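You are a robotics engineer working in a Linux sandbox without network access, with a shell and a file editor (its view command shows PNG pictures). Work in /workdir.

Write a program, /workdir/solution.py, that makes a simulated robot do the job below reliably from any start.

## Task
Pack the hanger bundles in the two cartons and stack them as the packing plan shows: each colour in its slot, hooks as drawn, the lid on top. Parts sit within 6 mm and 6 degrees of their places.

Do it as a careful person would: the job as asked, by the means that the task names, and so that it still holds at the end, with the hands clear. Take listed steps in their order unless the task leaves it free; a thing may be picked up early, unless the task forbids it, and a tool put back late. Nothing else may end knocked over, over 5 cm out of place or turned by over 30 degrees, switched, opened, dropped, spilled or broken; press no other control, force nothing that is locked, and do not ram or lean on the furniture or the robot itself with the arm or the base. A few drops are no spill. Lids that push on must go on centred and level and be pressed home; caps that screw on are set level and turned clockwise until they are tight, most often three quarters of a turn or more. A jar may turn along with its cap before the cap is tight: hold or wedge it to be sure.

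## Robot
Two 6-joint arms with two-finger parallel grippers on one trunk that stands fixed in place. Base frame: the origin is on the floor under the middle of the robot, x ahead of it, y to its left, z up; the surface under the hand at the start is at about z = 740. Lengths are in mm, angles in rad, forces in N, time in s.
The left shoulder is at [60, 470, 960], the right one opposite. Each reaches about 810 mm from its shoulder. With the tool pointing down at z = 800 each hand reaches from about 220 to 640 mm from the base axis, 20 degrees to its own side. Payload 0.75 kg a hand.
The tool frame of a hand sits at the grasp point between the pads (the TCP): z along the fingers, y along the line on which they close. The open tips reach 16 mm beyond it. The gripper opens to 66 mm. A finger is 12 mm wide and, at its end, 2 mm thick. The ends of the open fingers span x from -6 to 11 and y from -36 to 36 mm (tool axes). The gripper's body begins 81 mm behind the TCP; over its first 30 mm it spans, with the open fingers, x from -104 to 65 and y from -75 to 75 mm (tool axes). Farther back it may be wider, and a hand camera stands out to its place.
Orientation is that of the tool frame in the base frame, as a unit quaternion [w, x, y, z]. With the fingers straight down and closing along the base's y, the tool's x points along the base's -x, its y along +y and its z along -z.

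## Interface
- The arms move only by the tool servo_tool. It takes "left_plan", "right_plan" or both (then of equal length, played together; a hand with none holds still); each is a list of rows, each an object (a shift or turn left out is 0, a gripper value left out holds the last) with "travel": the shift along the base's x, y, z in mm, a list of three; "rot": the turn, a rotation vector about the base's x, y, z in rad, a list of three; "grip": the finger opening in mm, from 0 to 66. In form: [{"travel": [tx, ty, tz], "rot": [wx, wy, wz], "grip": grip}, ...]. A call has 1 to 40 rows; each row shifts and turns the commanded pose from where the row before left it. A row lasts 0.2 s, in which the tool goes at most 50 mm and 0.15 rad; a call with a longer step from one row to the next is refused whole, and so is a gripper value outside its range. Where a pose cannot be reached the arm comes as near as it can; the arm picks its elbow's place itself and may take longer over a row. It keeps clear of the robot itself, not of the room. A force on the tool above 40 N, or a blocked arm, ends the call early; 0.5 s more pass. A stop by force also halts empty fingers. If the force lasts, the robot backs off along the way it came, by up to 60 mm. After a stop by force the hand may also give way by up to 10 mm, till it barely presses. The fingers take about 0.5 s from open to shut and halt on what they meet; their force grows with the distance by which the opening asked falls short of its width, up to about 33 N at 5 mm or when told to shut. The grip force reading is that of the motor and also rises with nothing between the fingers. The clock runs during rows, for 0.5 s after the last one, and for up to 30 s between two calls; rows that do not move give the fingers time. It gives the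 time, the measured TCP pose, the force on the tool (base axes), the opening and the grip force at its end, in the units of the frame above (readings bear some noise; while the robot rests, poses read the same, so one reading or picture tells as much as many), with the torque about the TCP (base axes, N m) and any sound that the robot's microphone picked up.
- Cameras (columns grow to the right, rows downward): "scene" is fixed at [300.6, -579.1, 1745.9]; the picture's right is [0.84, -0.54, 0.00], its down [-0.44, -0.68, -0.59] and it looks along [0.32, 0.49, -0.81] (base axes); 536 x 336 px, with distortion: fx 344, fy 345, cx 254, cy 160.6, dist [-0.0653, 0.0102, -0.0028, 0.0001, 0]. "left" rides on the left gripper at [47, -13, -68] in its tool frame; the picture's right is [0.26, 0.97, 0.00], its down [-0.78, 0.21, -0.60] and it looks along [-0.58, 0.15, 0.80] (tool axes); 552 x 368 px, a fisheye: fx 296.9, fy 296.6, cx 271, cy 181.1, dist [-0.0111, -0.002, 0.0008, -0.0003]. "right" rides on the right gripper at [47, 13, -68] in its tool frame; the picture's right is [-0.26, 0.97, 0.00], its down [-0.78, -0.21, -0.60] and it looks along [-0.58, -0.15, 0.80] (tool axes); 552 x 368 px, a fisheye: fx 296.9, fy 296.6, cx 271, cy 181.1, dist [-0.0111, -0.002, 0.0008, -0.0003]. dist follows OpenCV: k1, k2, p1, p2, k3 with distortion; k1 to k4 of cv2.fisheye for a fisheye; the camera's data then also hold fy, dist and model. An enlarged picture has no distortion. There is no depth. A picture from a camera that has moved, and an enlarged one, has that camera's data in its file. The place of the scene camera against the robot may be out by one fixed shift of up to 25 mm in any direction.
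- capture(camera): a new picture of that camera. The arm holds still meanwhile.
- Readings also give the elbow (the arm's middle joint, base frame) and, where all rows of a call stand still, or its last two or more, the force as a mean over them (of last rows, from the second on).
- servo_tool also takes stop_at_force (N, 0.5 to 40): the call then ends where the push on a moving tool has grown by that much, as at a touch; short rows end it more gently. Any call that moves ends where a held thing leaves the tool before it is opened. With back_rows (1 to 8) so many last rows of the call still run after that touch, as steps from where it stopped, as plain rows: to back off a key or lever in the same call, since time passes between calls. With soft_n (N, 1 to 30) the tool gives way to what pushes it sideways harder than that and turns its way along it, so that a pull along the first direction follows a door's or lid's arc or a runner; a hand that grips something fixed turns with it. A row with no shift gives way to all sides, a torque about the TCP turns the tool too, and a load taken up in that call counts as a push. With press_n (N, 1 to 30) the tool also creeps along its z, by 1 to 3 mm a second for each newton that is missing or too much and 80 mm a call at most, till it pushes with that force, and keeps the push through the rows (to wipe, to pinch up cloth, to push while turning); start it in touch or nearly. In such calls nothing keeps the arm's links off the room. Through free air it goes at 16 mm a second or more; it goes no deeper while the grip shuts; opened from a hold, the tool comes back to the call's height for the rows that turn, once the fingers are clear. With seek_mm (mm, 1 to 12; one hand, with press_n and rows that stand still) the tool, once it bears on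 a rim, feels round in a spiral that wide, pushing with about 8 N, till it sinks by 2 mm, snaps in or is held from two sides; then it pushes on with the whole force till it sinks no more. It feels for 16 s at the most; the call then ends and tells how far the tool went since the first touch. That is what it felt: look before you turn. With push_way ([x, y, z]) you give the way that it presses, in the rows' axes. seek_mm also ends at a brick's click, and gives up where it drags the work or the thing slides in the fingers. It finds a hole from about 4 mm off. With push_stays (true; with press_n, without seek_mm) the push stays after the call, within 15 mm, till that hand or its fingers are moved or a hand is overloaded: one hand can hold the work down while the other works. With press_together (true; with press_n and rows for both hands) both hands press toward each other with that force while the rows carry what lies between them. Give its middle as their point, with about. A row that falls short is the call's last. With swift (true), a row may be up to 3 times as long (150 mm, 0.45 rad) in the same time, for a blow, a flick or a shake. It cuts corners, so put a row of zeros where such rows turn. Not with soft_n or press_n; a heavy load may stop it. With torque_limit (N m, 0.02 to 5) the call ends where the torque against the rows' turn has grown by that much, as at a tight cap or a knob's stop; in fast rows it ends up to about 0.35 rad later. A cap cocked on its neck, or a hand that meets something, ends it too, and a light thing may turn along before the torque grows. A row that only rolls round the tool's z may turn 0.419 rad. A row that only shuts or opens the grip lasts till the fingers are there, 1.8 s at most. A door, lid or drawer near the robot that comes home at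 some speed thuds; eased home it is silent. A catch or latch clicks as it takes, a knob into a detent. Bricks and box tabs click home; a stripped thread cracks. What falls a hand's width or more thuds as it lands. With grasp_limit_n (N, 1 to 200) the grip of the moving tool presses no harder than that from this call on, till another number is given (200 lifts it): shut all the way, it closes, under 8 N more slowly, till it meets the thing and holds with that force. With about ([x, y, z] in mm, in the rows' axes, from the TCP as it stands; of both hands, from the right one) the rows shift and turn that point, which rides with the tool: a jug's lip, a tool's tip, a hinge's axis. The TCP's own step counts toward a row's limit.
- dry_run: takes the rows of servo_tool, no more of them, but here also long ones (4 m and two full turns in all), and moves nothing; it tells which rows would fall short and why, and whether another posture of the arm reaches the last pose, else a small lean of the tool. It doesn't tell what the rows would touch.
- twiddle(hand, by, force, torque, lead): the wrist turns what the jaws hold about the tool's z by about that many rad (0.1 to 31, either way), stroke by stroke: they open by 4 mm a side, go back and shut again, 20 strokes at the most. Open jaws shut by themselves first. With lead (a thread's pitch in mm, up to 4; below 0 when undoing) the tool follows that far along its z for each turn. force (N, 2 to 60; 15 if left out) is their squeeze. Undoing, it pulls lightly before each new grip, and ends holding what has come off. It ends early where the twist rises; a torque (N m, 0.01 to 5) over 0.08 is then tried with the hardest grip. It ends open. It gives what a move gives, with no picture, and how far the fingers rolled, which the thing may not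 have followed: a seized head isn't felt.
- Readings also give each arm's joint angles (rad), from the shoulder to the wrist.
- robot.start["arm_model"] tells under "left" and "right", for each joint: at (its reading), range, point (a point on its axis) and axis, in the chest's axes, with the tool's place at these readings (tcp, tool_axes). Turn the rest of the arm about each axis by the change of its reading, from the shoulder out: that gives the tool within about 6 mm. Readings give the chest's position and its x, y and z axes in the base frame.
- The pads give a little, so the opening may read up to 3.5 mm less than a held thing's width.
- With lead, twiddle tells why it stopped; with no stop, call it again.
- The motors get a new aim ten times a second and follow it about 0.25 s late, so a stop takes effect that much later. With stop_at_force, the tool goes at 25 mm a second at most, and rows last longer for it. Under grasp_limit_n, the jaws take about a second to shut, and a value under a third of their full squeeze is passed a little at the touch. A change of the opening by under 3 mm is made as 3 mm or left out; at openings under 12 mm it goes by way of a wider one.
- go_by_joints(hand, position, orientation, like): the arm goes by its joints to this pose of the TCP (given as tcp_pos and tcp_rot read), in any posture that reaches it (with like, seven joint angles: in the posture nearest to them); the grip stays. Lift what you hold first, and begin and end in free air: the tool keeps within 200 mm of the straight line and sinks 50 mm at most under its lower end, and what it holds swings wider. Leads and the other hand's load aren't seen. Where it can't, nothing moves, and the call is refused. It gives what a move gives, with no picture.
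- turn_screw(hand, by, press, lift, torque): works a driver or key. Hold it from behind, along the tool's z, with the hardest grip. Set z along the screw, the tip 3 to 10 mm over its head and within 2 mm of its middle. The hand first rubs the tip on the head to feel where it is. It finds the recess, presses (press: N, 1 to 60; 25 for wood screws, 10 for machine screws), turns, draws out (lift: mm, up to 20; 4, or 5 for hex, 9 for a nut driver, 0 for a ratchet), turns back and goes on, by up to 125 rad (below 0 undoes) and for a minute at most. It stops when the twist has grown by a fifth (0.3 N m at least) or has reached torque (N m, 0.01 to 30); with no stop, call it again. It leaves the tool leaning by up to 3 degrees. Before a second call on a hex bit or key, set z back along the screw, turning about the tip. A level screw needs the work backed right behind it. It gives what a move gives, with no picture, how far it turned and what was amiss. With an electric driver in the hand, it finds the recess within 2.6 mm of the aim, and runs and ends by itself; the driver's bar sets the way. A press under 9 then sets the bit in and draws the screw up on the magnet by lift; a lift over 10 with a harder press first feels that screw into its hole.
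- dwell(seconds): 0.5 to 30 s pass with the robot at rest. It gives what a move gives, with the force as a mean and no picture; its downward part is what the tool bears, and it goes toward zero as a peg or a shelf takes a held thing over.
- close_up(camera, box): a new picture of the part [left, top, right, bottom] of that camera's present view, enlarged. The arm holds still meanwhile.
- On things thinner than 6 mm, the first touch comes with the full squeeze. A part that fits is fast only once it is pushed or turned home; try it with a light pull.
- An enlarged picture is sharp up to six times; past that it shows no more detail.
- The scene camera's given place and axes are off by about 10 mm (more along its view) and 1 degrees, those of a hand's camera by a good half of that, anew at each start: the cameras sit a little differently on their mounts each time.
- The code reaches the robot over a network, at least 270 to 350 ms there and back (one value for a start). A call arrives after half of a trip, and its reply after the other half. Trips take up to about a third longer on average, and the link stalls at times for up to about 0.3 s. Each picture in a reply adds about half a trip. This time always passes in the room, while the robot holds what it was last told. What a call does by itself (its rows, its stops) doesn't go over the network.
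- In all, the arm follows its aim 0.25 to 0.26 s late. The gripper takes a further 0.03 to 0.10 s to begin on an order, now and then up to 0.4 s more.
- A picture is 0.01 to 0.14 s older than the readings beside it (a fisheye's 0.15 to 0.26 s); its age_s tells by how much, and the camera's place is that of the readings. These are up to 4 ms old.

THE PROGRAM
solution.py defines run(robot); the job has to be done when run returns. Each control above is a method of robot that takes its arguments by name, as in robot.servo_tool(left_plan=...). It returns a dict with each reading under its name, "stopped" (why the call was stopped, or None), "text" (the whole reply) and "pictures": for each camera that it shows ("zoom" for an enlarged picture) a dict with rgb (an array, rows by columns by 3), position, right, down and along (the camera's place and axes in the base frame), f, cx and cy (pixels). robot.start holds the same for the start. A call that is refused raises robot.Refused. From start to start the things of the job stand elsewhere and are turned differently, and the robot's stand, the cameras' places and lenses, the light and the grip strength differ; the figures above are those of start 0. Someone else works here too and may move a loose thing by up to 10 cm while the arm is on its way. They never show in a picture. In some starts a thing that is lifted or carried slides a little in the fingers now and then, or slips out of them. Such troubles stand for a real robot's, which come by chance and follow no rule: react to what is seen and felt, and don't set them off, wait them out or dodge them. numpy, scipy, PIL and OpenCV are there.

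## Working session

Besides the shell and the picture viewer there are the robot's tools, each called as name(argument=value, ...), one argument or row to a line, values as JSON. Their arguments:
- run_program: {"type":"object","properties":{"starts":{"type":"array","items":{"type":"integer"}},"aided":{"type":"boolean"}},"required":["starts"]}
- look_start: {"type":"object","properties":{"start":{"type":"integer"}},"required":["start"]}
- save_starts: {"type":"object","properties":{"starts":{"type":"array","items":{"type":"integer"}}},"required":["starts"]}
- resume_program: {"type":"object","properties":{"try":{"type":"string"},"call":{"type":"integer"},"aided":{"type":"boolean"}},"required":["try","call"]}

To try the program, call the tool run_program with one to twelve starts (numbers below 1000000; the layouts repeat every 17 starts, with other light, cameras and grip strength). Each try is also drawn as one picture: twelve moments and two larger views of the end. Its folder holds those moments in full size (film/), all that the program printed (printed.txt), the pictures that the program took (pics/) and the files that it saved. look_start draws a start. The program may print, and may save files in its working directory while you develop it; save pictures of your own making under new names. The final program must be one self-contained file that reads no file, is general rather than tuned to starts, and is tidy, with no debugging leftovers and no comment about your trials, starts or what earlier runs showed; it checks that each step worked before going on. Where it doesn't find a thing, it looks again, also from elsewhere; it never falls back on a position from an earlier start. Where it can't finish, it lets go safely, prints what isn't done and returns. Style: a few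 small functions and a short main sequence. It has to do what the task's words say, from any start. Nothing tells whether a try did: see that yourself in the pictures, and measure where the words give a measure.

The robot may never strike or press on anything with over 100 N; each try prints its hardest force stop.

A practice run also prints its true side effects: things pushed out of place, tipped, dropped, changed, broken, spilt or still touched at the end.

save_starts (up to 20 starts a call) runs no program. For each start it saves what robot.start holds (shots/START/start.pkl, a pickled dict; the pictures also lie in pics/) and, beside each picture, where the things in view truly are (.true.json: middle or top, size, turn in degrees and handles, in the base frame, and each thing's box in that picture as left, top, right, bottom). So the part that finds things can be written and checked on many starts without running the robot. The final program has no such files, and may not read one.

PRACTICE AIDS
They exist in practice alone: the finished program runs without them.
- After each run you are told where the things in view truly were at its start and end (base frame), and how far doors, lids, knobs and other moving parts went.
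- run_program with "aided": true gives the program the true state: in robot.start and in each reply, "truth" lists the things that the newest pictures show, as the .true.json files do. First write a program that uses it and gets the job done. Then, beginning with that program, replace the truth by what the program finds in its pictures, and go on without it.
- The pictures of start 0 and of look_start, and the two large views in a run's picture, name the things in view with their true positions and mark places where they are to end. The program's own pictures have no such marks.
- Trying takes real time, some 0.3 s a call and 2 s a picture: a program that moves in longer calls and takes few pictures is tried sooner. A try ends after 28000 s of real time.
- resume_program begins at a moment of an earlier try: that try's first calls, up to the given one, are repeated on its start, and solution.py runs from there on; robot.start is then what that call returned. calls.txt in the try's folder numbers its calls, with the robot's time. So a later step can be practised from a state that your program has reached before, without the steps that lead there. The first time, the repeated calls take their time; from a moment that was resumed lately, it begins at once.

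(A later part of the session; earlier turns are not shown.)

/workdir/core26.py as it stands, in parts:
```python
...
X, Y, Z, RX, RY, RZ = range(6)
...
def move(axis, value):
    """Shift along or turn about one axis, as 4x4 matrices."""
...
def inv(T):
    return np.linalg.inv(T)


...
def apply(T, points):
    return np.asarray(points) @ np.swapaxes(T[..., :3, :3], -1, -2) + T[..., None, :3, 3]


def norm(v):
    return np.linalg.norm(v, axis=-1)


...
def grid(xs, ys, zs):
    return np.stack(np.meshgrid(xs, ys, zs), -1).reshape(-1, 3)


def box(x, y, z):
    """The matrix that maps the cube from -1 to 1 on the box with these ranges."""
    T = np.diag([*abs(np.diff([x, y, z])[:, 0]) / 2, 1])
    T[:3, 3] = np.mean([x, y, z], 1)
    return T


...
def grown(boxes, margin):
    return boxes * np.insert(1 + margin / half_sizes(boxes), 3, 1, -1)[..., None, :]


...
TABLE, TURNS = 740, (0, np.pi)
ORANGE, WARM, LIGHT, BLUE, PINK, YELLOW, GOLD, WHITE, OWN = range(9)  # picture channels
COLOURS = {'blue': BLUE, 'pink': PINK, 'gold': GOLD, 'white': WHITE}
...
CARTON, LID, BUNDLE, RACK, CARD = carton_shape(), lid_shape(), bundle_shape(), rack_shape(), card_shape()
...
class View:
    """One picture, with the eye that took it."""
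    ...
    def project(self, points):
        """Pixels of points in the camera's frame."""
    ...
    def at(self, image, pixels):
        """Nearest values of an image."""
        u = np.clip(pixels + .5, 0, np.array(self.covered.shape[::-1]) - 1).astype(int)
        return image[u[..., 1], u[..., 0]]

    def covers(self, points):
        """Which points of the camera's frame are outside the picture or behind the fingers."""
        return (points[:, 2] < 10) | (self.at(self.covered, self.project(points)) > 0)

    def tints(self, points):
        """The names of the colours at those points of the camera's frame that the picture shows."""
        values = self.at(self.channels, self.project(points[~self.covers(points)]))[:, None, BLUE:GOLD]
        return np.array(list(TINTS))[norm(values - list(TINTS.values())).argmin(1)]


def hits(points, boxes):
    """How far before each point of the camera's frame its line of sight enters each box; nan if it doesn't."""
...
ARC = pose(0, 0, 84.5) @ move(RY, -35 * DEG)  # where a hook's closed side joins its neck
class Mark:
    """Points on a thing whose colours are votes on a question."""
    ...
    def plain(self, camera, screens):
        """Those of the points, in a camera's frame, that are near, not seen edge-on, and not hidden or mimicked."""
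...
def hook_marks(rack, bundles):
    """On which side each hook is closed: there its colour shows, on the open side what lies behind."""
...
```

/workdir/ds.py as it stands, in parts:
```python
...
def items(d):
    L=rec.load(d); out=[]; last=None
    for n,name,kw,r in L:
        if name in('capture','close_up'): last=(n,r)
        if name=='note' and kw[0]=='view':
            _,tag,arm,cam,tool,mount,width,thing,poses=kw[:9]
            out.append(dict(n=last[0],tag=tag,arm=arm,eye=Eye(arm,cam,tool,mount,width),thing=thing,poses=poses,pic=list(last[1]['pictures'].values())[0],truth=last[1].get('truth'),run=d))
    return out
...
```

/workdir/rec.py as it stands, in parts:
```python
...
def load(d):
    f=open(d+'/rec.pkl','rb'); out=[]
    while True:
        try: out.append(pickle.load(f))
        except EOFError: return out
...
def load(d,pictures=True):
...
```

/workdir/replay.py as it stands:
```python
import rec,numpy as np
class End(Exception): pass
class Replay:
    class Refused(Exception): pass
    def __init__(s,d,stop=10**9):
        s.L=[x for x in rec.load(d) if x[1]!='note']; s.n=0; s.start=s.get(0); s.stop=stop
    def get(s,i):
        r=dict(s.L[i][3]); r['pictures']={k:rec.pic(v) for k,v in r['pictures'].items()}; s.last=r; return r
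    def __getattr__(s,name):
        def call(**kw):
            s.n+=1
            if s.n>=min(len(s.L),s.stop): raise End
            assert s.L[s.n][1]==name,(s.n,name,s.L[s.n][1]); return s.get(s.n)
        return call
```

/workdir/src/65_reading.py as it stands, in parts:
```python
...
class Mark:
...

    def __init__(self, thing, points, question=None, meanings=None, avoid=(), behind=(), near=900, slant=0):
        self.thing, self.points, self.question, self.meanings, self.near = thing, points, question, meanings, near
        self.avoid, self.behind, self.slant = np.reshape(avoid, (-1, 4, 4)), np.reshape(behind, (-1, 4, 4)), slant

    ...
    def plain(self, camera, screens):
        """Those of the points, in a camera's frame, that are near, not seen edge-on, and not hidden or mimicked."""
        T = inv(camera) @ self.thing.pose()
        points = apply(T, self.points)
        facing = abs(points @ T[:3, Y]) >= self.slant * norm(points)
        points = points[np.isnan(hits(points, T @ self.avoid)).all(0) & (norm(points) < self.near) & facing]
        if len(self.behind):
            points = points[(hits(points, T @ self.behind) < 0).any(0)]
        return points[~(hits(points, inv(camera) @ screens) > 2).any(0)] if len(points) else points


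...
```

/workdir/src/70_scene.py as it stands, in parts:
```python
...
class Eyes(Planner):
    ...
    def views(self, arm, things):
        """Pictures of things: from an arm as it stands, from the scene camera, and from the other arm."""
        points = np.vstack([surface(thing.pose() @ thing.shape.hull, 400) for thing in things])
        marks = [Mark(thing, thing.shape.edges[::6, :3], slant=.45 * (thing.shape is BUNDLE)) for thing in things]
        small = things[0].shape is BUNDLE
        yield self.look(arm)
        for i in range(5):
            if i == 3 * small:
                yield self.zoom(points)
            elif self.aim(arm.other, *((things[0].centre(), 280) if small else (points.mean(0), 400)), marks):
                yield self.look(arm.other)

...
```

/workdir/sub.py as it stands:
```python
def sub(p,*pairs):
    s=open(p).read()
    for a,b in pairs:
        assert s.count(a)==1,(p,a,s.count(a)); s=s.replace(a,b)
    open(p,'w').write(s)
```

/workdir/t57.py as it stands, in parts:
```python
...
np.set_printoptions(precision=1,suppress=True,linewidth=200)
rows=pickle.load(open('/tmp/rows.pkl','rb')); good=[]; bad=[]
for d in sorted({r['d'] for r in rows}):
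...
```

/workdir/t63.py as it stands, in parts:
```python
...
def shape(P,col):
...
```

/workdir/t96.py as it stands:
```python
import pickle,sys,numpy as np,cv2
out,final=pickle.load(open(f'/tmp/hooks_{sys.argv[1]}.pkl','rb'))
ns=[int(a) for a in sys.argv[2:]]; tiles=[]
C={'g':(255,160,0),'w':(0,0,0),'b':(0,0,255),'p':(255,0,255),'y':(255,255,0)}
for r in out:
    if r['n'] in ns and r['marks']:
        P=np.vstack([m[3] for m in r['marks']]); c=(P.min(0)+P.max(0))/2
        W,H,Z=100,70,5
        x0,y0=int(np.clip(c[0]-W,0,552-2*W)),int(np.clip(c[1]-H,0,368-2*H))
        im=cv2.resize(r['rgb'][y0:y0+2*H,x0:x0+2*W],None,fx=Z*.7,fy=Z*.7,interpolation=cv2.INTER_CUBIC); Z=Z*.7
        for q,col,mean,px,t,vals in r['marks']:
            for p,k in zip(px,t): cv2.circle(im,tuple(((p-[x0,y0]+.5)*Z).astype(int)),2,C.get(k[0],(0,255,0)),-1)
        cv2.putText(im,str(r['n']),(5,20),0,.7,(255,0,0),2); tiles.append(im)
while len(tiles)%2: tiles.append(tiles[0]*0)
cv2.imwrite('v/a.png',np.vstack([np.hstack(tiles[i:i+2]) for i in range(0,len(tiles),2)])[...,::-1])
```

View /workdir/v/a.png

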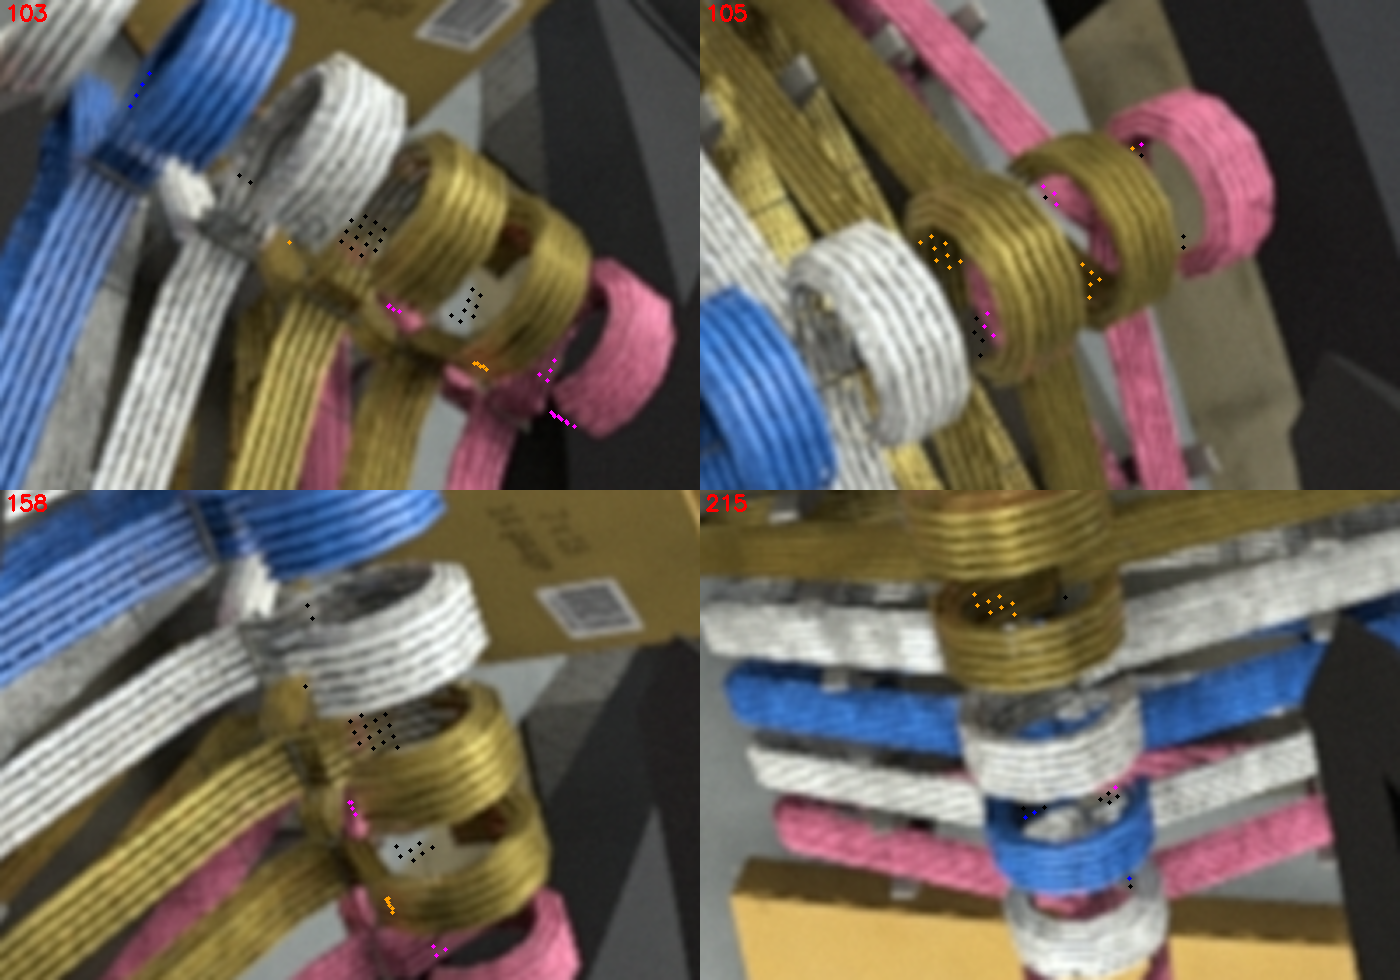

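```bash
cd /workdir && export OMP_NUM_THREADS=1 && (for s in 77 74 82; do python3 t94.py runs/026_start$s; done 2>&1 | tail -3) & (cd /workdir; export OMP_NUM_THREADS=1; for s in 92 69 73; do python3 t94.py runs/026_start$s; done 2>&1 | tail -3); wait; cd /workdir; cat > t97.py <<'EOF'
import pickle,sys,numpy as np
from collections import Counter,defaultdict
tab=defaultdict(Counter)
for s in (83,67,77,74,82,92,69,73):
    out,final=pickle.load(open(f'/tmp/hooks_{s}.pkl','rb'))
    F=[(c,T,max(v,key=v.get)) for c,T,v in final.values()]
    print(s,' '.join(c[0] for c,T,v in F))
    per=defaultdict(Counter)
    for r in out:
        for q,c,mean,px,t,vals in r['marks']:
            off=[b[1] for b in r['bundles'] if b[2]==q][0]; T=r['rack']@off
            i=int(np.argmin([np.linalg.norm((T-f[1])[:3,3]) for f in F]))
            if np.linalg.norm((T-F[i][1])[:3,3])>14 or F[i][0]!=c: continue
            # final poses already hold the turn
            closed=(T[:3,0]*np.cos(mean[c]))@F[i][1][:3,0]*np.cos(0)
            per[i][(closed>0)]+=0
            for k in t: tab[c,closed>0][str(k)]+=1; per[i][closed>0,str(k)[0]]+=1
    for i in sorted(per):
        if F[i][0] in('white','gold'): print('   ',i,F[i][0],'A:',' '.join(f'{k[1]}{v}' for k,v in per[i].items() if isinstance(k,tuple) and k[0]),' B:',' '.join(f'{k[1]}{v}' for k,v in per[i].items() if isinstance(k,tuple) and not k[0]))
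for k in sorted(tab): print(k,dict(tab[k]))
EOF
python3 t97.py
```

```text
83 p w b g g w b p w b w g g p
    1 white A: w1  B: p14 g1 w4 b11
    3 gold A: g5  B: w5 b4
    4 gold A: y1 w11 g20  B: w3 b14
    5 white A: w22  B: w8 b10 g1
    8 white A: w15 b1  B: p15 b32 w14
    10 white A: w195 b19  B: w113 b4 g40
    11 gold A: g169 w307 p1 b3  B: w60 p117 b2
    12 gold A: g206  B: w215 p21
67 p w b w g g p p w b g g w b
    1 white A: w11  B: p12 w1
    3 white A: w12  B: b1
    4 gold A: g32 y2  B: w9 p1 b4
    5 gold A: g19  B: w17 g1
    8 white A: w20  B: p32 b12 w31 g16
    10 gold A: g45 w5 b1  B: w11 g3
    11 gold A: g24  B: b4 w55
    12 white A: w6  B: b15 w13 g11
77 p w b w g g p p w b g g w b
    1 white A: w1  B: p21
    3 white A: w11 b1  B: g3 p2
    4 gold A: g5  B: p4 b6
    5 gold A: g11  B: w17 p2
    8 white A: w16  B: p7
    10 gold A: g19 w1  B: b1 w7 g4
    11 gold A: g12 w1  B: w11 b7
    12 white A: w17 g1  B: b4 w3 g4
74 p w b g g w b p w b w g g p
    1 white A: w5  B: p8
    3 gold A: g15 w2  B: w9 b1
    4 gold A: g9  B: w16
    5 white A: w2  B: g12
    8 white A: w4  B: w2 p21
    10 white A: w12 b3  B: b2 w5 g17
    11 gold A: g16 w3  B: p5
    12 gold A: g11  B: w19 p2
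82 p w b w g g p p w b g g w b
    1 white A: w19  B: w1
    3 white A: w6 b1  B: b11 g4 w4
    4 gold A: g15  B: w13 p3
    5 gold A: g7  B: w12 p4
    8 white A: w10 p1  B: w12 b3 p28 g2
    10 gold A: g8  B: w7
    11 gold A: g7  B: b5 w2
    12 white A: g1 w13  B: w2 b2 g10
92 p w b g g w b p w b w g g p
    1 white A: w19  B: b7 w3 g5 p13
    3 gold A: g13 w3  B: w20 g1 b4
    4 gold A: w6 g15  B: b4 w10
    5 white A: w14 g1  B: w2 b1 g4
    8 white A: p5 w11  B: w9 b17 p12
    10 white A: w32 b2  B: w6 g16 p1
    11 gold A: g33 w31  B: g1 w3 p29
    12 gold A: g23 w3  B: w18
69 p w b g g w b p w b w g g p
    1 white A: w11  B: p10
    3 gold A: w1 g9  B: w9
    4 gold A: g13 w1  B: g6 w16 b5
    5 white A: w9  B: w6 g8 b4
    8 white A: p2 w4  B: p15
    10 white A: w17 b2  B: w3 g15
    11 gold A: g7  B: w8 g1 p2
    12 gold A: g18 y1  B: w8 p1
73 p w b w g g p p w b g g w b
    1 white A: w2  B: p13 b2
    3 white A: w12  B: g2 b1
    4 gold A: g25  B: g5 w2
    5 gold A: g12  B: w9 p5
    8 white A: w8  B: p8 w2
    10 gold A: g12  B: g5 w13 b2
    11 gold A: g17  B: w3 b14
    12 white A: w25 g1  B: w5 b5
('blue', np.False_) {'white': 626, 'pink': 77, 'gold': 102, 'blue': 1}
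('blue', np.True_) {'blue': 907, 'white': 134, 'pink': 1, 'gold': 2}
('gold', np.False_) {'white': 607, 'blue': 77, 'pink': 196, 'gold': 27}
('gold', np.True_) {'gold': 852, 'yellow': 4, 'white': 375, 'pink': 1, 'blue': 4}
('pink', np.False_) {'white': 748, 'gold': 112, 'pink': 154, 'blue': 9, 'green': 14}
('pink', np.True_) {'pink': 723, 'white': 61, 'gold': 5}
('white', np.False_) {'pink': 232, 'white': 249, 'blue': 144, 'gold': 171}
('white', np.True_) {'white': 562, 'blue': 29, 'gold': 4, 'pink': 8}
```

```bash
cd /workdir && export OMP_NUM_THREADS=1 && cat > t98.py <<'EOF'
import pickle,sys
from core26 import *
class Eye: q=None
class F:
    def __init__(s,T,colour=None,offset=None): s.T,s.colour,s.offset=T,colour,offset
    def pose(s): return s.T
rows=[]
for s in (83,67,77,74,82,92,69,73):
    out,final=pickle.load(open(f'/tmp/hooks_{s}.pkl','rb'))
    FF=list(final.values())
    for r in out:
        if not r['marks']: continue
        view=View(dict(r['pic'],rgb=r['rgb']),Eye); view.covered=r['covered']
        rack=F(r['rack']); bs=[F(None,c,o) for c,o,_ in r['bundles']]
        for m in hook_marks(rack,bs):
            b=m.question; T=r['rack']@b.offset
            i=int(np.argmin([norm((T-f[1])[:3,3]) for f in FF]))
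            if norm((T-FF[i][1])[:3,3])>14 or FF[i][0]!=b.colour: continue
            closed=(T[:3,0]*np.cos(m.meanings[b.colour]))@FF[i][1][:3,0]>0
            p=m.plain(r['camera'],r['camera']@r['screens'])
            if not len(p): continue
            p=p[~view.covers(p)]
            if not len(p): continue
            C=inv(r['camera'])@r['rack']
            boxes=np.vstack([C@x.offset@BUNDLE.boxes for x in bs]); cols=np.repeat([x.colour for x in bs],len(BUNDLE.boxes))
            h=hits(p,boxes); h=np.where(h<0,h,-1e9); back=np.where(h.max(0)>-1e8,cols[h.argmax(0)],'none')
            light=view.at(view.channels,view.project(p))
            for t,k,l,q in zip(view.tints(p),back,light,p): rows.append((s,r['n'],i,b.colour,bool(closed),str(t),str(k),l,norm(q)))
pickle.dump(rows,open('/tmp/rows.pkl','wb'))
tab=defaultdict(Counter)
for s,n,i,c,closed,t,k,l,d in rows: tab[c,k,closed][t]+=1
for k in sorted(tab): print(k,dict(tab[k]))
for c in('white','gold'):
  for closed in(0,1):
    for k in('gold','blue','pink','white','none'):
        L=[l[LIGHT] for s,n,i,cc,cl,t,kk,l,d in rows if cc==c and cl==closed and t=='white' and kk==k]
        if L: print(c,closed,k,len(L),np.percentile(L,[5,25,50,75,95]).round(2))
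EOF
python3 t98.py
```

```text
('blue', 'gold', False) {'white': 88, 'gold': 71}
('blue', 'gold', True) {'blue': 117, 'white': 30}
('blue', 'none', False) {'white': 320, 'gold': 26, 'blue': 1, 'pink': 12}
('blue', 'none', True) {'blue': 470, 'white': 36}
('blue', 'pink', False) {'white': 19, 'pink': 63, 'gold': 1}
('blue', 'pink', True) {'blue': 90, 'pink': 1, 'white': 9, 'gold': 1}
('blue', 'white', False) {'white': 199, 'pink': 2, 'gold': 4}
('blue', 'white', True) {'blue': 230, 'white': 59, 'gold': 1}
('gold', 'blue', False) {'blue': 64, 'white': 18}
('gold', 'blue', True) {'white': 12, 'gold': 67}
('gold', 'none', False) {'white': 505, 'blue': 7, 'pink': 13, 'gold': 26}
('gold', 'none', True) {'gold': 591, 'yellow': 2, 'white': 279, 'blue': 4}
('gold', 'pink', False) {'white': 22, 'pink': 183, 'gold': 1}
('gold', 'pink', True) {'gold': 114, 'white': 73, 'pink': 1}
('gold', 'white', False) {'white': 62, 'blue': 6}
('gold', 'white', True) {'gold': 80, 'white': 11, 'yellow': 2}
('pink', 'blue', False) {'blue': 9, 'white': 14, 'pink': 1}
('pink', 'blue', True) {'pink': 25}
('pink', 'gold', False) {'white': 3}
('pink', 'gold', True) {'pink': 10}
('pink', 'none', False) {'white': 610, 'gold': 112, 'pink': 153, 'green': 14}
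('pink', 'none', True) {'pink': 630, 'white': 61, 'gold': 5}
('pink', 'white', False) {'white': 121}
('pink', 'white', True) {'pink': 58}
('white', 'blue', False) {'white': 72, 'blue': 138, 'pink': 5, 'gold': 2}
('white', 'blue', True) {'white': 104, 'gold': 4, 'pink': 2}
('white', 'gold', False) {'gold': 169, 'pink': 3, 'white': 148, 'blue': 6}
('white', 'gold', True) {'white': 313, 'blue': 25, 'pink': 1}
('white', 'pink', False) {'pink': 224, 'white': 29}
('white', 'pink', True) {'white': 145, 'blue': 4, 'pink': 5}
white 0 gold 148 [0.46 0.52 0.6  0.71 0.86]
white 0 blue 72 [0.32 0.47 0.62 0.75 0.94]
white 0 pink 29 [0.4  0.48 0.64 0.79 1.31]
white 1 gold 313 [0.35 0.46 0.54 0.64 0.8 ]
white 1 blue 104 [0.35 0.48 0.59 0.69 0.89]
white 1 pink 145 [0.33 0.49 0.56 0.66 0.9 ]
gold 0 blue 18 [0.34 0.44 0.68 0.9  1.08]
gold 0 pink 22 [0.43 0.61 0.71 0.76 0.96]
gold 0 white 62 [0.37 0.75 1.   1.17 1.39]
gold 0 none 505 [0.2  0.52 0.73 0.87 1.02]
gold 1 blue 12 [0.31 0.38 0.39 0.43 0.48]
gold 1 pink 73 [0.47 0.55 0.62 0.73 0.79]
gold 1 white 11 [0.44 0.5  0.57 0.66 0.77]
gold 1 none 279 [0.37 0.44 0.51 0.6  0.76]
```

```bash
cd /workdir && export OMP_NUM_THREADS=1 && cat > /tmp/q.py <<'EOF'
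import pickle,numpy as np
from collections import Counter
rows=pickle.load(open('/tmp/rows.pkl','rb'))
print(Counter((s,i,n) for s,n,i,c,cl,t,k,l,d in rows if c=='pink' and not cl and t=='pink').most_common(12))
print(Counter((s,i) for s,n,i,c,cl,t,k,l,d in rows if c=='pink' and not cl and t=='pink'))
print(Counter((s,i,n) for s,n,i,c,cl,t,k,l,d in rows if c=='white' and not cl and t=='white').most_common(12))
print(Counter((s,i) for s,n,i,c,cl,t,k,l,d in rows if c=='white' and not cl and t=='white'))
EOF
python3 /tmp/q.py
```

```text
[((83, 13, 97), 10), ((83, 13, 103), 9), ((83, 13, 114), 9), ((83, 13, 134), 9), ((83, 13, 154), 9), ((83, 13, 158), 9), ((83, 13, 89), 8), ((83, 13, 118), 8), ((83, 13, 150), 8), ((83, 13, 199), 8), ((74, 13, 16), 7), ((83, 13, 140), 6)]
Counter({(83, 13): 124, (92, 13): 12, (74, 13): 7, (82, 6): 6, (92, 0): 3, (69, 13): 2})
[((83, 10, 85), 7), ((83, 10, 130), 6), ((83, 10, 132), 6), ((83, 10, 150), 6), ((83, 10, 152), 6), ((83, 10, 162), 6), ((83, 10, 187), 6), ((67, 8, 166), 6), ((83, 10, 156), 5), ((83, 10, 160), 5), ((83, 10, 181), 5), ((67, 8, 96), 5)]
Counter({(83, 10): 113, (67, 8): 31, (83, 8): 14, (67, 12): 13, (82, 8): 12, (92, 8): 9, (83, 5): 8, (92, 10): 6, (69, 5): 6, (74, 10): 5, (73, 12): 5, (83, 1): 4, (82, 3): 4, (77, 12): 3, (92, 1): 3, (69, 10): 3, (74, 8): 2, (82, 12): 2, (92, 5): 2, (73, 8): 2, (67, 1): 1, (82, 1): 1})
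```

```bash
cd /workdir && export OMP_NUM_THREADS=1 && python3 t96.py 83 97 130 150 162
```

```text
(no output)
```

View /workdir/v/a.png

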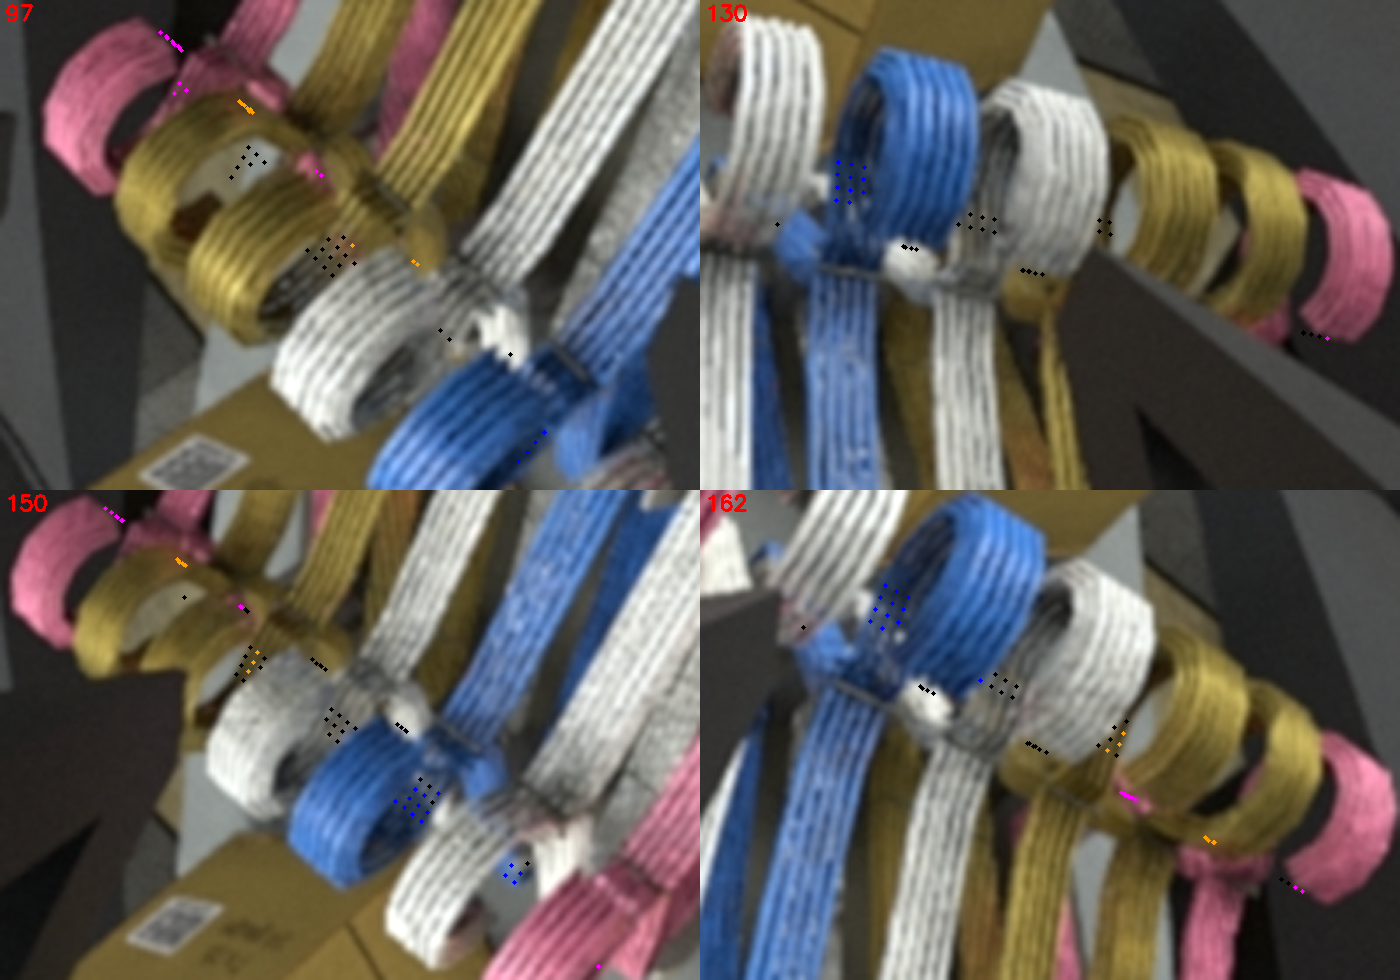

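```bash
cd /workdir && export OMP_NUM_THREADS=1 && cat > t99.py <<'EOF'
import pickle,sys
from core26 import *
class Eye: q=None
class F:
    def __init__(s,T,colour=None,offset=None): s.T,s.colour,s.offset=T,colour,offset
    def pose(s): return s.T
def marks(rack,bundles,grow):
    sides = [(bundle, turn, bundle.offset @ move(RZ, turn) @ ARC) for bundle in bundles for turn in TURNS]
    for bundle, turn, T in sides:
        avoid = [other @ box((0, 22), (-10, 10), (-4.5, 4.5)) for _, _, other in sides if other is not T]
        avoid += [b.offset @ grown(part, grow) for b in bundles if b.colour == bundle.colour for part in BUNDLE.boxes]
        behind = [b.offset @ grown(part, -1) for b in bundles if b.colour != 'white' for part in BUNDLE.boxes]
        meanings = {colour: turn if colour == bundle.colour else np.pi - turn for colour in COLOURS}
        m=Mark(rack, apply(T, grid((8, 11, 14, 17), (-6, -3, 0, 3, 6), 0)), bundle, meanings, avoid,
                   behind if bundle.colour == 'white' else (), 450); m.normal=T[:3,2]; yield m
rows=[]
for s in (83,67,77,74,82,92,69,73):
    out,final=pickle.load(open(f'/tmp/hooks_{s}.pkl','rb'))
    FF=list(final.values())
    for r in out:
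        if not r['marks']: continue
        view=View(dict(r['pic'],rgb=r['rgb']),Eye); view.covered=r['covered']
        rack=F(r['rack']); bs=[F(None,c,o) for c,o,_ in r['bundles']]
        for grow in(1.2,2,2.8):
          for m in marks(rack,bs,grow):
            b=m.question; T=r['rack']@b.offset
            i=int(np.argmin([norm((T-f[1])[:3,3]) for f in FF]))
            if norm((T-FF[i][1])[:3,3])>14 or FF[i][0]!=b.colour: continue
            closed=(T[:3,0]*np.cos(m.meanings[b.colour]))@FF[i][1][:3,0]>0
            p=m.plain(r['camera'],r['camera']@r['screens'])
            if not len(p): continue
            p=p[~view.covers(p)]
            if not len(p): continue
            C=inv(r['camera'])@r['rack']
            face=p@(C[:3,:3]@m.normal)/norm(p)
            for t,f in zip(view.tints(p),face): rows.append((grow,s,r['n'],i,b.colour,bool(closed),str(t),f))
pickle.dump(rows,open('/tmp/rows2.pkl','wb'))
EOF
python3 t99.py; cat > /tmp/q.py <<'EOF'
import pickle,numpy as np
from collections import Counter
rows=pickle.load(open('/tmp/rows2.pkl','rb'))
for grow in(1.2,2,2.8):
  for lo,hi in((0,.2),(.2,.35),(.35,.5),(.5,1.1)):
    o=f'{grow} {lo}: '
    for c in('blue','pink','gold','white'):
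        R=[(cl,t) for g,s,n,i,cc,cl,t,f in rows if g==grow and cc==c and lo<=abs(f)<hi]
        own=Counter(cl for cl,t in R if t==c); wh=Counter(cl for cl,t in R if t=='white' and c!='white'); ot=Counter(cl for cl,t in R if t not in(c,'white'))
        o+=f'| {c[0]} own {own[True]:3d}:{own[False]:3d} '+(f'w {wh[False]:3d}:{wh[True]:3d} ' if c!='white' else '')+f'oth {ot[False]:3d}:{ot[True]:2d}'
    print(o)
EOF
python3 /tmp/q.py
```

```text
1.2 0: | b own  60:  0 w 127:  1 oth  18: 0| p own  62:152 w 262:  0 oth  47: 0| g own 271:  1 w  57:  0 oth 150: 0| w own  53:110 oth  60: 0
1.2 0.2: | b own   2:  0 w   6:  3 oth   0: 0| p own   5:  0 w   1:  2 oth   6: 0| g own   3:  0 w   0:  0 oth   0: 0| w own  10:  0 oth   5: 0
1.2 0.35: | b own   2:  0 w   5:  8 oth   1: 0| p own  13:  0 w   5:  6 oth   1: 0| g own   1:  0 w   0:  0 oth   1: 0| w own   1:  0 oth   0: 0
1.2 0.5: | b own 843:  1 w 488:122 oth 160: 3| p own 643:  2 w 480: 53 oth  81: 5| g own 577: 26 w 550:375 oth 122: 9| w own 498:139 oth 482:41
2 0: | b own  20:  0 w  14:  1 oth   3: 0| p own  34:  3 w 136:  0 oth  17: 0| g own  61:  1 w  36:  0 oth  13: 0| w own   6: 10 oth   4: 0
2 0.2: | b own   0:  0 w   1:  3 oth   0: 0| p own   3:  0 w   1:  1 oth   2: 0| g own   0:  0 w   0:  0 oth   0: 0| w own   2:  0 oth   2: 0
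2 0.35: | b own   0:  0 w   2:  6 oth   0: 0| p own   9:  0 w   3:  6 oth   1: 0| g own   0:  0 w   0:  0 oth   0: 0| w own   0:  0 oth   0: 0
2 0.5: | b own 627:  0 w 363: 96 oth 121: 3| p own 510:  0 w 376: 45 oth  69: 4| g own 336:  8 w 314:316 oth  56: 6| w own 382:103 oth 366:33
2.8 0: | b own   1:  0 w   4:  0 oth   0: 0| p own  13:  0 w  26:  0 oth  10: 0| g own   5:  1 w   5:  0 oth   0: 0| w own   0:  1 oth   0: 0
2.8 0.2: | b own   0:  0 w   0:  1 oth   0: 0| p own   0:  0 w   1:  0 oth   0: 0| g own   0:  0 w   0:  0 oth   0: 0| w own   0:  0 oth   1: 0
2.8 0.35: | b own   0:  0 w   0:  5 oth   0: 0| p own   4:  0 w   1:  5 oth   0: 0| g own   0:  0 w   0:  0 oth   0: 0| w own   0:  0 oth   0: 0
2.8 0.5: | b own 443:  0 w 255: 82 oth  81: 2| p own 410:  0 w 288: 36 oth  57: 1| g own 167:  4 w 109:250 oth  10: 4| w own 293: 78 oth 269:25
```

```bash
cd /workdir && cat > /tmp/ed.py <<'EOF'
from sub import sub
sub('src/65_reading.py',
("avoid=(), behind=(), near=900, slant=0):","avoid=(), behind=(), near=900, normal=None):"),
("self.avoid, self.behind, self.slant = np.reshape(avoid, (-1, 4, 4)), np.reshape(behind, (-1, 4, 4)), slant","self.avoid, self.behind, self.normal = np.reshape(avoid, (-1, 4, 4)), np.reshape(behind, (-1, 4, 4)), normal"),
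("facing = abs(points @ T[:3, Y]) >= self.slant * norm(points)","facing = self.normal is None or abs(points @ T[:3, :3] @ self.normal) > .45 * norm(points)"),
("""        meanings = {colour: turn if colour == bundle.colour else np.pi - turn for colour in COLOURS}
""","""        telling = [colour for colour in COLOURS if (bundle.colour, colour) != ('gold', 'white')]  # gold mirrors the room
        meanings = {colour: turn if colour == bundle.colour else np.pi - turn for colour in telling}
"""),
("behind if bundle.colour == 'white' else (), 450)","behind if bundle.colour == 'white' else (), 450, T[:3, Z])"))
sub('src/70_scene.py',
("""        marks = [Mark(thing, thing.shape.edges[::6, :3], slant=.45 * (thing.shape is BUNDLE)) for thing in things]
""","""        marks = [Mark(t, t.shape.edges[::6, :3], normal=(0, 1, 0) if t.shape is BUNDLE else None) for t in things]
"""))
EOF
PYTHONPATH=. python3 /tmp/ed.py; for s in 77 83 74 82 92 69 73 67; do echo == $s; grep -E 'STANDS|!!!|SURVEY|DONE' runs/026_start$s/log.txt | cut -c1-200; done; cat src/20_arm.py
```

```text
== 77
 54  141 SURVEY views [12, 11] worst 1.9 bad 0 plan True hooks {0: 20} cpu 28
246  465 !!! RECOVER the upper carton is not seen where it should be widths [66.0, 29.9]
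246  465 !!! lose upper carton
268  509   over |r +upp 0.80/45 v[4.5 2.1] |s +upp 0.63/152 +low 0.90/121 v[1.2 1.0] |l -upp 0.35/95! +low 0.97/249 v[1.2 0.7] |l -upp 0.36/96!! +low 0.98/221 v[1.2 0.6] |l -upp 0.32/102!!! +low 0.97/
268  509 !!! ASIDE the upper carton is not seen where it should be err [-0.9 3.1 -2.2] yaw -0.1 tilt 1/1.7 low 926/926
285  531 !!! RECOVER the upper carton is not seen where it should be widths [66.0, 26.5]
358  666 !!! ASIDE the white bundle has slid in the fingers err [-1.1 0.1 -0.5] yaw -0.4 tilt 0/0.4 low 1047/1047
374  697 !!! RECOVER the white bundle has slid in the fingers widths [0.0, 66.0]
413  770 !!! ASIDE the blue bundle has slid in the fingers err [-1.5 -0.0 0.2] yaw 0.3 tilt 0/0.6 low 1048/1048
429  800 !!! RECOVER the blue bundle has slid in the fingers widths [0.0, 66.0]
473  888   !! STANDS19 from [0.4 0.6 0.6] to [-0.4 1.6 10.8 0.4 -0.8 0.3] w 13.1 f [10.1, -9.1, 4.6] err [2.2 1.5 1.1] yaw 1.8 tilt 5/1.0 low 936/944
532 1008   !! STANDS19 from [0.1 0.6 2.2] to [0.2 -0.7 6.9 0.3 -0.2 0.1] w 13.3 f [10.4, -9.8, 0.4] err [-2.7 1.1 -0.1] yaw 0.0 tilt 1/0.4 low 940/941
672 1255 DONE
== 83
109  312 !!! lose rack
168  489 !!! lose rack
219  640 SURVEY views [80, 14] worst 1.2 bad 0 plan True hooks {0: 22} cpu 125
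636 1448 DONE
== 74
 56  136 SURVEY views [15, 10] worst 0.9 bad 0 plan True hooks {0: 22} cpu 16
 65  154 !!! ASIDE the left arm was stopped: stopped in row 3 (left hand): the held thing left the tool; the commanded pose is now the measured one err [-1.8 0.5 -44.0] yaw 0.3 tilt 0/0.9 low 740/782
 65  154 !!! RECOVER the left arm was stopped: stopped in row 3 (left hand): the held thing left the tool; the commanded pose is now the measured one widths [0.0, 65.9]
 67  157 !!! lose lower carton
151  305 !!! ASIDE the blue bundle has slid in the fingers err [0.2 1.1 0.8] yaw -1.0 tilt 8/8.9 low 902/909
169  334 !!! RECOVER the blue bundle has slid in the fingers widths [65.9, 0.0]
350  664   before |r v[2.1] |s -upp 0.03/11! v[3.6] |l -upp 0.02/9!! v[6.2] |l -upp 0.24/97!!! v[10.8]
350  664 !!! RECOVER the upper carton is not seen where it should be widths [65.9, 30.6]
350  664 !!! lose upper carton
515  982 !!! ASIDE the pink bundle has slid in the fingers err [-2.5 -1.0 -2.0] yaw -0.1 tilt 2/3.4 low 1043/1047
531 1013 !!! RECOVER the pink bundle has slid in the fingers widths [0.0, 65.9]
635 1196 DONE
== 82
 60  159 SURVEY views [14, 13] worst 1.2 bad 0 plan True hooks {0: 16} cpu 22
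324  656   !! STANDS19 from [0.6 0.7 1.5] to [1.0 -0.5 6.2 0.6 -0.4 -0.0] w 13.5 f [12.1, -10.7, 1.8] err [-0.6 0.5 -0.3] yaw 0.1 tilt 1/0.7 low 939/940
325  659 !!! ASIDE the white bundle does not go in err [-0.3 0.3 -0.7] yaw -0.1 tilt 0/0.3 low 1052/1053
344  694 !!! RECOVER the white bundle does not go in widths [0.0, 66.0]
541 1068 DONE
== 92
 66  167 SURVEY views [16, 14] worst 1.3 bad 0 plan True hooks {0: 34} cpu 18
151  317   !! STANDS19 from [0.6 0.6 1.1] to [-5.9 -0.1 13.6 -0.1 1.5 -0.1] w 13.7 f [1.1, 2.0, 9.1] err [0.6 2.8 3.1] yaw -0.6 tilt 3/1.5 low 807/802
504  955   !! STANDS19 from [0.5 0.6 1.2] to [-0.7 -1.7 7.0 -0.1 0.7 -0.1] w 13.7 f [4.0, 1.5, 1.5] err [-1.3 0.0 0.6] yaw 0.6 tilt 1/0.7 low 940/941
620 1172 !!! RECOVER no way to move the lid widths [65.9, 0.0]
668 1263 DONE
== 69
 62  154 SURVEY views [15, 13] worst 1.2 bad 0 plan True hooks {0: 20} cpu 16
105  231   over |r v[12.7 2.1] |l -low 0.17/81! +blu 0.62/114 v[3.2 3.6] |l +low 0.77/110 +blu 0.75/126 v[0.8 2.4] |l -low 0.29/62! +blu 0.91/167 v[0.6 2.4] |s -low 0.19/115!! +blu 0.62/101 v[0.6 2.4]
105  231 !!! ASIDE the lower carton is not seen where it should be err [-0.8 -0.1 0.9] yaw -0.6 tilt 1/0.5 low 910/910
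114  261   over |r v[12.6] |l -low 0.30/69!!!! +blu 0.79/165 v[1.2]
129  286 !!! RECOVER the lower carton is not seen where it should be widths [65.9, 0.0]
130  288 !!! lose lower carton
492  891   !! STANDS19 from [0.7 0.4 1.6] to [-0.0 1.2 16.4 0.2 -1.3 0.8] w 13.0 f [6.4, -7.7, 3.7] err [-1.0 0.9 -0.6] yaw 0.3 tilt 1/1.4 low 949/949
563 1031   !! STANDS19 from [0.1 0.5 2.2] to [1.3 0.1 8.2 0.5 -0.9 -0.4] w 13.5 f [7.4, -9.3, 0.9] err [-1.9 0.3 -0.7] yaw 0.6 tilt 1/1.1 low 940/942
579 1067   !! STANDS19 from [0.8 0.3 0.7] to [0.9 0.8 9.3 0.3 -0.9 -0.2] w 13.5 f [7.8, -11.5, 1.5] err [-1.0 0.2 0.2] yaw 0.5 tilt 1/1.0 low 942/943
686 1266 !!! ASIDE the left arm was stopped: stopped in row 5 (left hand): the held thing left the tool; the commanded pose is now the measured one err [-3.9 -5.8 -48.0] yaw 6.3 tilt 0/0.5 low 740/786
686 1266 !!! RECOVER the left arm was stopped: stopped in row 5 (left hand): the held thing left the tool; the commanded pose is now the measured one widths [0.0, 65.9]
688 1269 !!! lose lid
724 1334 DONE
== 73
 73  191 SURVEY views [15, 11] worst 1.1 bad 0 plan True hooks {0: 30} cpu 55
470  898   !! STANDS19 from [0.1 0.6 0.6] to [-0.1 -1.4 7.1 0.3 -0.4 -0.1] w 13.8 f [6.7, -9.2, 1.8] err [0.7 0.3 -0.3] yaw -0.5 tilt 1/0.5 low 939/941
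505  971   !! STANDS19 from [0.8 0.7 2.1] to [5.8 1.0 16.2 0.1 -2.1 0.6] w 13.4 f [1.7, 1.4, 10.2] err [-2.4 -2.6 -0.1] yaw -2.2 tilt 2/2.1 low 950/948
580 1104 DONE
== 67
116  298 !!! lose rack
176  450 SURVEY views [30, 37] worst 1.1 bad 0 plan True hooks {0: 32} cpu 120
587 1214 DONE


# ---------------------------------------------------------------------- arms

LINK_AXES = (X, Y, Z, RX, RY, RZ, RY, X, Z, RY, Z, RZ, RY, RZ, Z)
LINK_DOUBT = np.array([6, 6, 6, *np.full(2, .4 * DEG), *np.full(2, .6 * DEG), .5, .7, .6 * DEG, .7,
                       *np.full(3, 2.5 * DEG), .3])
JOINTS = [5, 6, 9, 11, 12, 13]
LOWEST = np.array([-170, -95, 32, -170, 17, -170]) * DEG
HIGHEST = np.array([170, 66, 160, 170, 120, 170]) * DEG
MASSES = ((1, 6, (40, 0, 204), .79), (2, 9, (0, 0, 105), .32), (3, 9, (0, 0, 252), .41),
          (4, 12, (0, 0, 47), .115), (5, 14, (-12, 0, -107), .85))  # joint, link, place, kg
SOFTNESS = np.array([0, .2, .09, .5, .4, .5]) * DEG / 1000  # rad per N mm
UPPER_ARM = [box((-35, 75), (-45, 45), (-30, 330))]
FOREARM = [box((-28, 28), (-40, 40), (-30, 320))]
HAND = [box((-30, 30), (-35, 35), (-215, -111)), box((-25, 25), (-75, 75), (-111, -81)),
        box((25, 65), (-25, 25), (-111, -81)), box((38, 58), (-25, 25), (-81, -66)),
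        box((-104, -25), (-25, 25), (-135, -83))]
FINGERS = [box((-6, 11), (-22, 22), (-5, 16)), box((-15, 17), (-33, 33), (-30, -5)),
           box((-23, 25), (-44, 44), (-81, -30))]


class Arm:
    """One arm: its calibrated kinematics and moves that make up for sag and friction."""
    jitter = spread(.4, .4, .4, .07, .07, .07)  # of its camera from one move to the next

    def __init__(self, robot, name):
        self.robot, self.name, self.other = robot, name, None
        self.side = 1 if name == 'left' else -1
        self.links = np.array([60, 470 * self.side, 960, 0, 0, 0, 0, 59.55, 300, 0, 300, 0, 0, 0, 199.75])
        self.error = np.zeros(21)  # of the 15 links and of the camera's mount
        self.doubt = np.diag(np.r_[LINK_DOUBT, 6, 5, 6, np.full(3, .4 * DEG)] ** -2.)
        self.read(robot.start)
        self.aim = self.q - self.sag(self.q)
        self.stated_mount = inv(self.tool()) @ stated_pose(robot.start['pictures'][name])

    def frames(self, q, true=True):
        values = np.zeros(np.shape(q)[:-1] + (15,)) + self.links + self.error[:15] * true
        values[..., JOINTS] += q
        frames = [np.eye(4)]
        for k, axis in enumerate(LINK_AXES):
            frames.append(frames[-1] @ move(axis, values[..., k]))
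        return np.stack(frames[1:], -3)

    def tool(self, q=None, true=True):
        return self.frames(self.q if q is None else q, true)[..., -1, :, :]

    def pose(self):
        return self.tool()

    def boxes(self):
        frames = self.frames(self.q)
        return np.vstack([frames[6] @ UPPER_ARM, frames[9] @ FOREARM, frames[14] @ (HAND + FINGERS)])

    def mount(self):
        return self.stated_mount @ exp(self.error[15:])

    def camera(self, q):
        """The camera's pose, and the twists by which each error moves it."""
        frames = self.frames(q)
        camera = frames[..., -1, :, :] @ self.mount()
        twists = np.swapaxes(adjoint(frames), -1, -2)[..., range(15), LINK_AXES, :]
        return camera, np.concatenate([np.swapaxes(twists, -1, -2), adjoint(camera)], -1)

    def solve(self, T, true=True):
        """Joint angles for tool poses."""
        v = self.links + self.error[:15] * true
        T = inv(pose(*v[:3]) @ move(RX, v[3]) @ move(RY, v[4])) @ T
        wrist = T[..., :3, 3] - v[14] * T[..., :3, 2]
        upper, crank, fore = np.hypot(v[7], v[8]), np.arctan2(v[7], v[8]), v[10]
        bend = np.arccos(np.clip((norm(wrist) ** 2 - upper ** 2 - fore ** 2) / (2 * upper * fore), -1, 1))
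        waist = np.arctan2(wrist[..., 1], wrist[..., 0])
        shoulder = (np.arctan2(norm(wrist[..., :2]), wrist[..., 2]) - crank
                    - np.arctan2(fore * np.sin(bend), upper + fore * np.cos(bend)))
        M = move(RY, -shoulder - bend - crank) @ move(RZ, -waist) @ T
        q = np.stack([waist, shoulder, bend + crank, np.arctan2(M[..., 1, 2], M[..., 0, 2]),
                      np.arccos(np.clip(M[..., 2, 2], -1, 1)), np.arctan2(M[..., 2, 1], -M[..., 2, 0])], -1)
        return wrap(q - v[JOINTS])

    def sag(self, q):
        """How far the arm's weight turns each joint."""
        frames, torque = self.frames(q, False), np.zeros(np.shape(q))
        for last, link, place, mass in MASSES:
            centre = apply(frames[..., link, :, :], [place])[..., 0, :]
            for j, k in enumerate(JOINTS[:last + 1]):
                moment = np.cross(centre - frames[..., k, :3, 3], [0, 0, -9.81 * mass])
                torque[..., j] += (moment * frames[..., k, :3, LINK_AXES[k] - RX]).sum(-1)
        return torque * SOFTNESS

    def read(self, reply):
        turn = Rotation.from_quat(np.roll(reply[self.name + '_tcp_rot'], -1)).as_matrix()
        self.q = self.solve(frame(reply[self.name + '_tcp_pos'], turn), False)
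        self.width = reply[self.name + '_width']

    def play(self, rows, **options):
        for i in range(0, len(rows), 40):
            reply = self.robot.servo_tool(**{self.name + '_plan': rows[i:i + 40]}, **options)
            self.read(reply)
            self.other.read(reply)
            if reply['stopped']:
                self.aim = self.q - self.sag(self.q)
                return reply['stopped']

    def follow(self, path, speed=42, grip=None, rest=0):
        """Go through joint waypoints at about that many mm a row."""
        path = self.paced(np.vstack([self.q, path]), speed)
        sag = self.sag(path)
        friction = np.array([.14, .3, .42, .12, .21, .18]) * DEG + np.outer(.58 * abs(sag[:, 1]), np.eye(6)[1])
        lead, aims = self.aim - path[0] + sag[0], [self.aim]
        for i in range(1, len(path)):
            lead = np.clip(lead + 6 * (path[i] - path[i - 1]), -friction[i], friction[i])
            aims.append(path[i] - sag[i] + lead)
        tools = self.tool(np.array(aims), False)
        rows = []
        for A, B in zip(tools, tools[1:]):
            travel, turn = B[:3, 3] - A[:3, 3], log(B @ inv(A))[3:]
            parts = int(max(norm(travel) / 49.5, norm(turn) / .148)) + 1
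            rows += [{'travel': (travel / parts).tolist(), 'rot': (turn / parts).tolist()}] * parts
        if grip is not None:
            rows[0] = dict(rows[0], grip=float(grip))
        stopped = self.play(rows + [{}] * rest)
        if stopped:
            raise Trouble(f'the {self.name} arm was stopped: {stopped}')
        self.aim = aims[-1] + .7 * (self.q - path[-1])

    def paced(self, path, speed):
        """One waypoint a row, slower at the start, at corners, at full stretch and at the end."""
        parts = 2 + int(abs(np.diff(path, axis=0)).max() / .03)
        fine = np.vstack([np.linspace(a, b, parts) for a, b in zip(path, path[1:])])
        tools = self.tool(fine)
        steps = log(inv(tools[:-1]) @ tools[1:])
        cost = np.maximum(np.maximum(norm(steps[:, :3]), 310 * norm(steps[:, 3:])),
                          220 * abs(np.diff(fine, axis=0)).max(1))
        cost *= np.interp(fine[1:, 2], [.55, 1.1], [2.2, 1])
        ways = np.diff(path, axis=0) / (norm(np.diff(path, axis=0))[:, None] + 1e-9)
        cost[parts - 1::parts] += speed * np.minimum(norm(np.diff(ways, axis=0)), 1)
        way = np.r_[0, np.cumsum(cost + 1e-9)]
        count = int(way[-1] / speed + 1.8) + (way[-1] > 2 * speed)
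        pace = np.minimum(np.minimum(np.arange(count), np.arange(count)[::-1]) + .7, 2)
        marks = np.r_[0, np.cumsum(pace)] * way[-1] / pace.sum()
        return np.array([np.interp(marks, way, joint) for joint in fine.T]).T

    def go(self, *tools, speed=25, **options):
        """Go straight from one tool pose to the next."""
        path = self.solve(np.vstack([between(A, B)[1:] for A, B in zip((self.tool(), *tools), tools)]))
        if not within_reach(path, 6 * DEG).all():
            raise Trouble(f'the {self.name} arm cannot reach')
        self.follow(path, speed, **options)

    def settle(self, T, slack, hold=np.eye(4), points=((0, 0, 0),)):
        """Correct until points in a frame on the tool are within that many mm, along its axes, of their places."""
        for _ in range(5):
            if (abs(apply(inv(T @ hold) @ self.tool() @ hold, points) - points) < slack).all():
                return
            self.go(T)

    def grip(self, width, **options):
        self.play([{'grip': float(width)}], **options)


def within_reach(q, spare=0):
    return ((q > LOWEST - spare) & (q < HIGHEST + spare / 2)).all(-1)


def strain(q):
    """Grows towards the joints' limits."""
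    room = np.minimum(q - LOWEST, HIGHEST - q) / (np.array([20, 15, 22, 25, 20, 25]) * DEG)
    return np.where(within_reach(q), 2 * (np.clip(1 - room, 0, 1) ** 2).sum(-1), np.inf)


def stated_pose(picture):
    return frame(picture['position'], np.array([picture['right'], picture['down'], picture['along']]).T)
```

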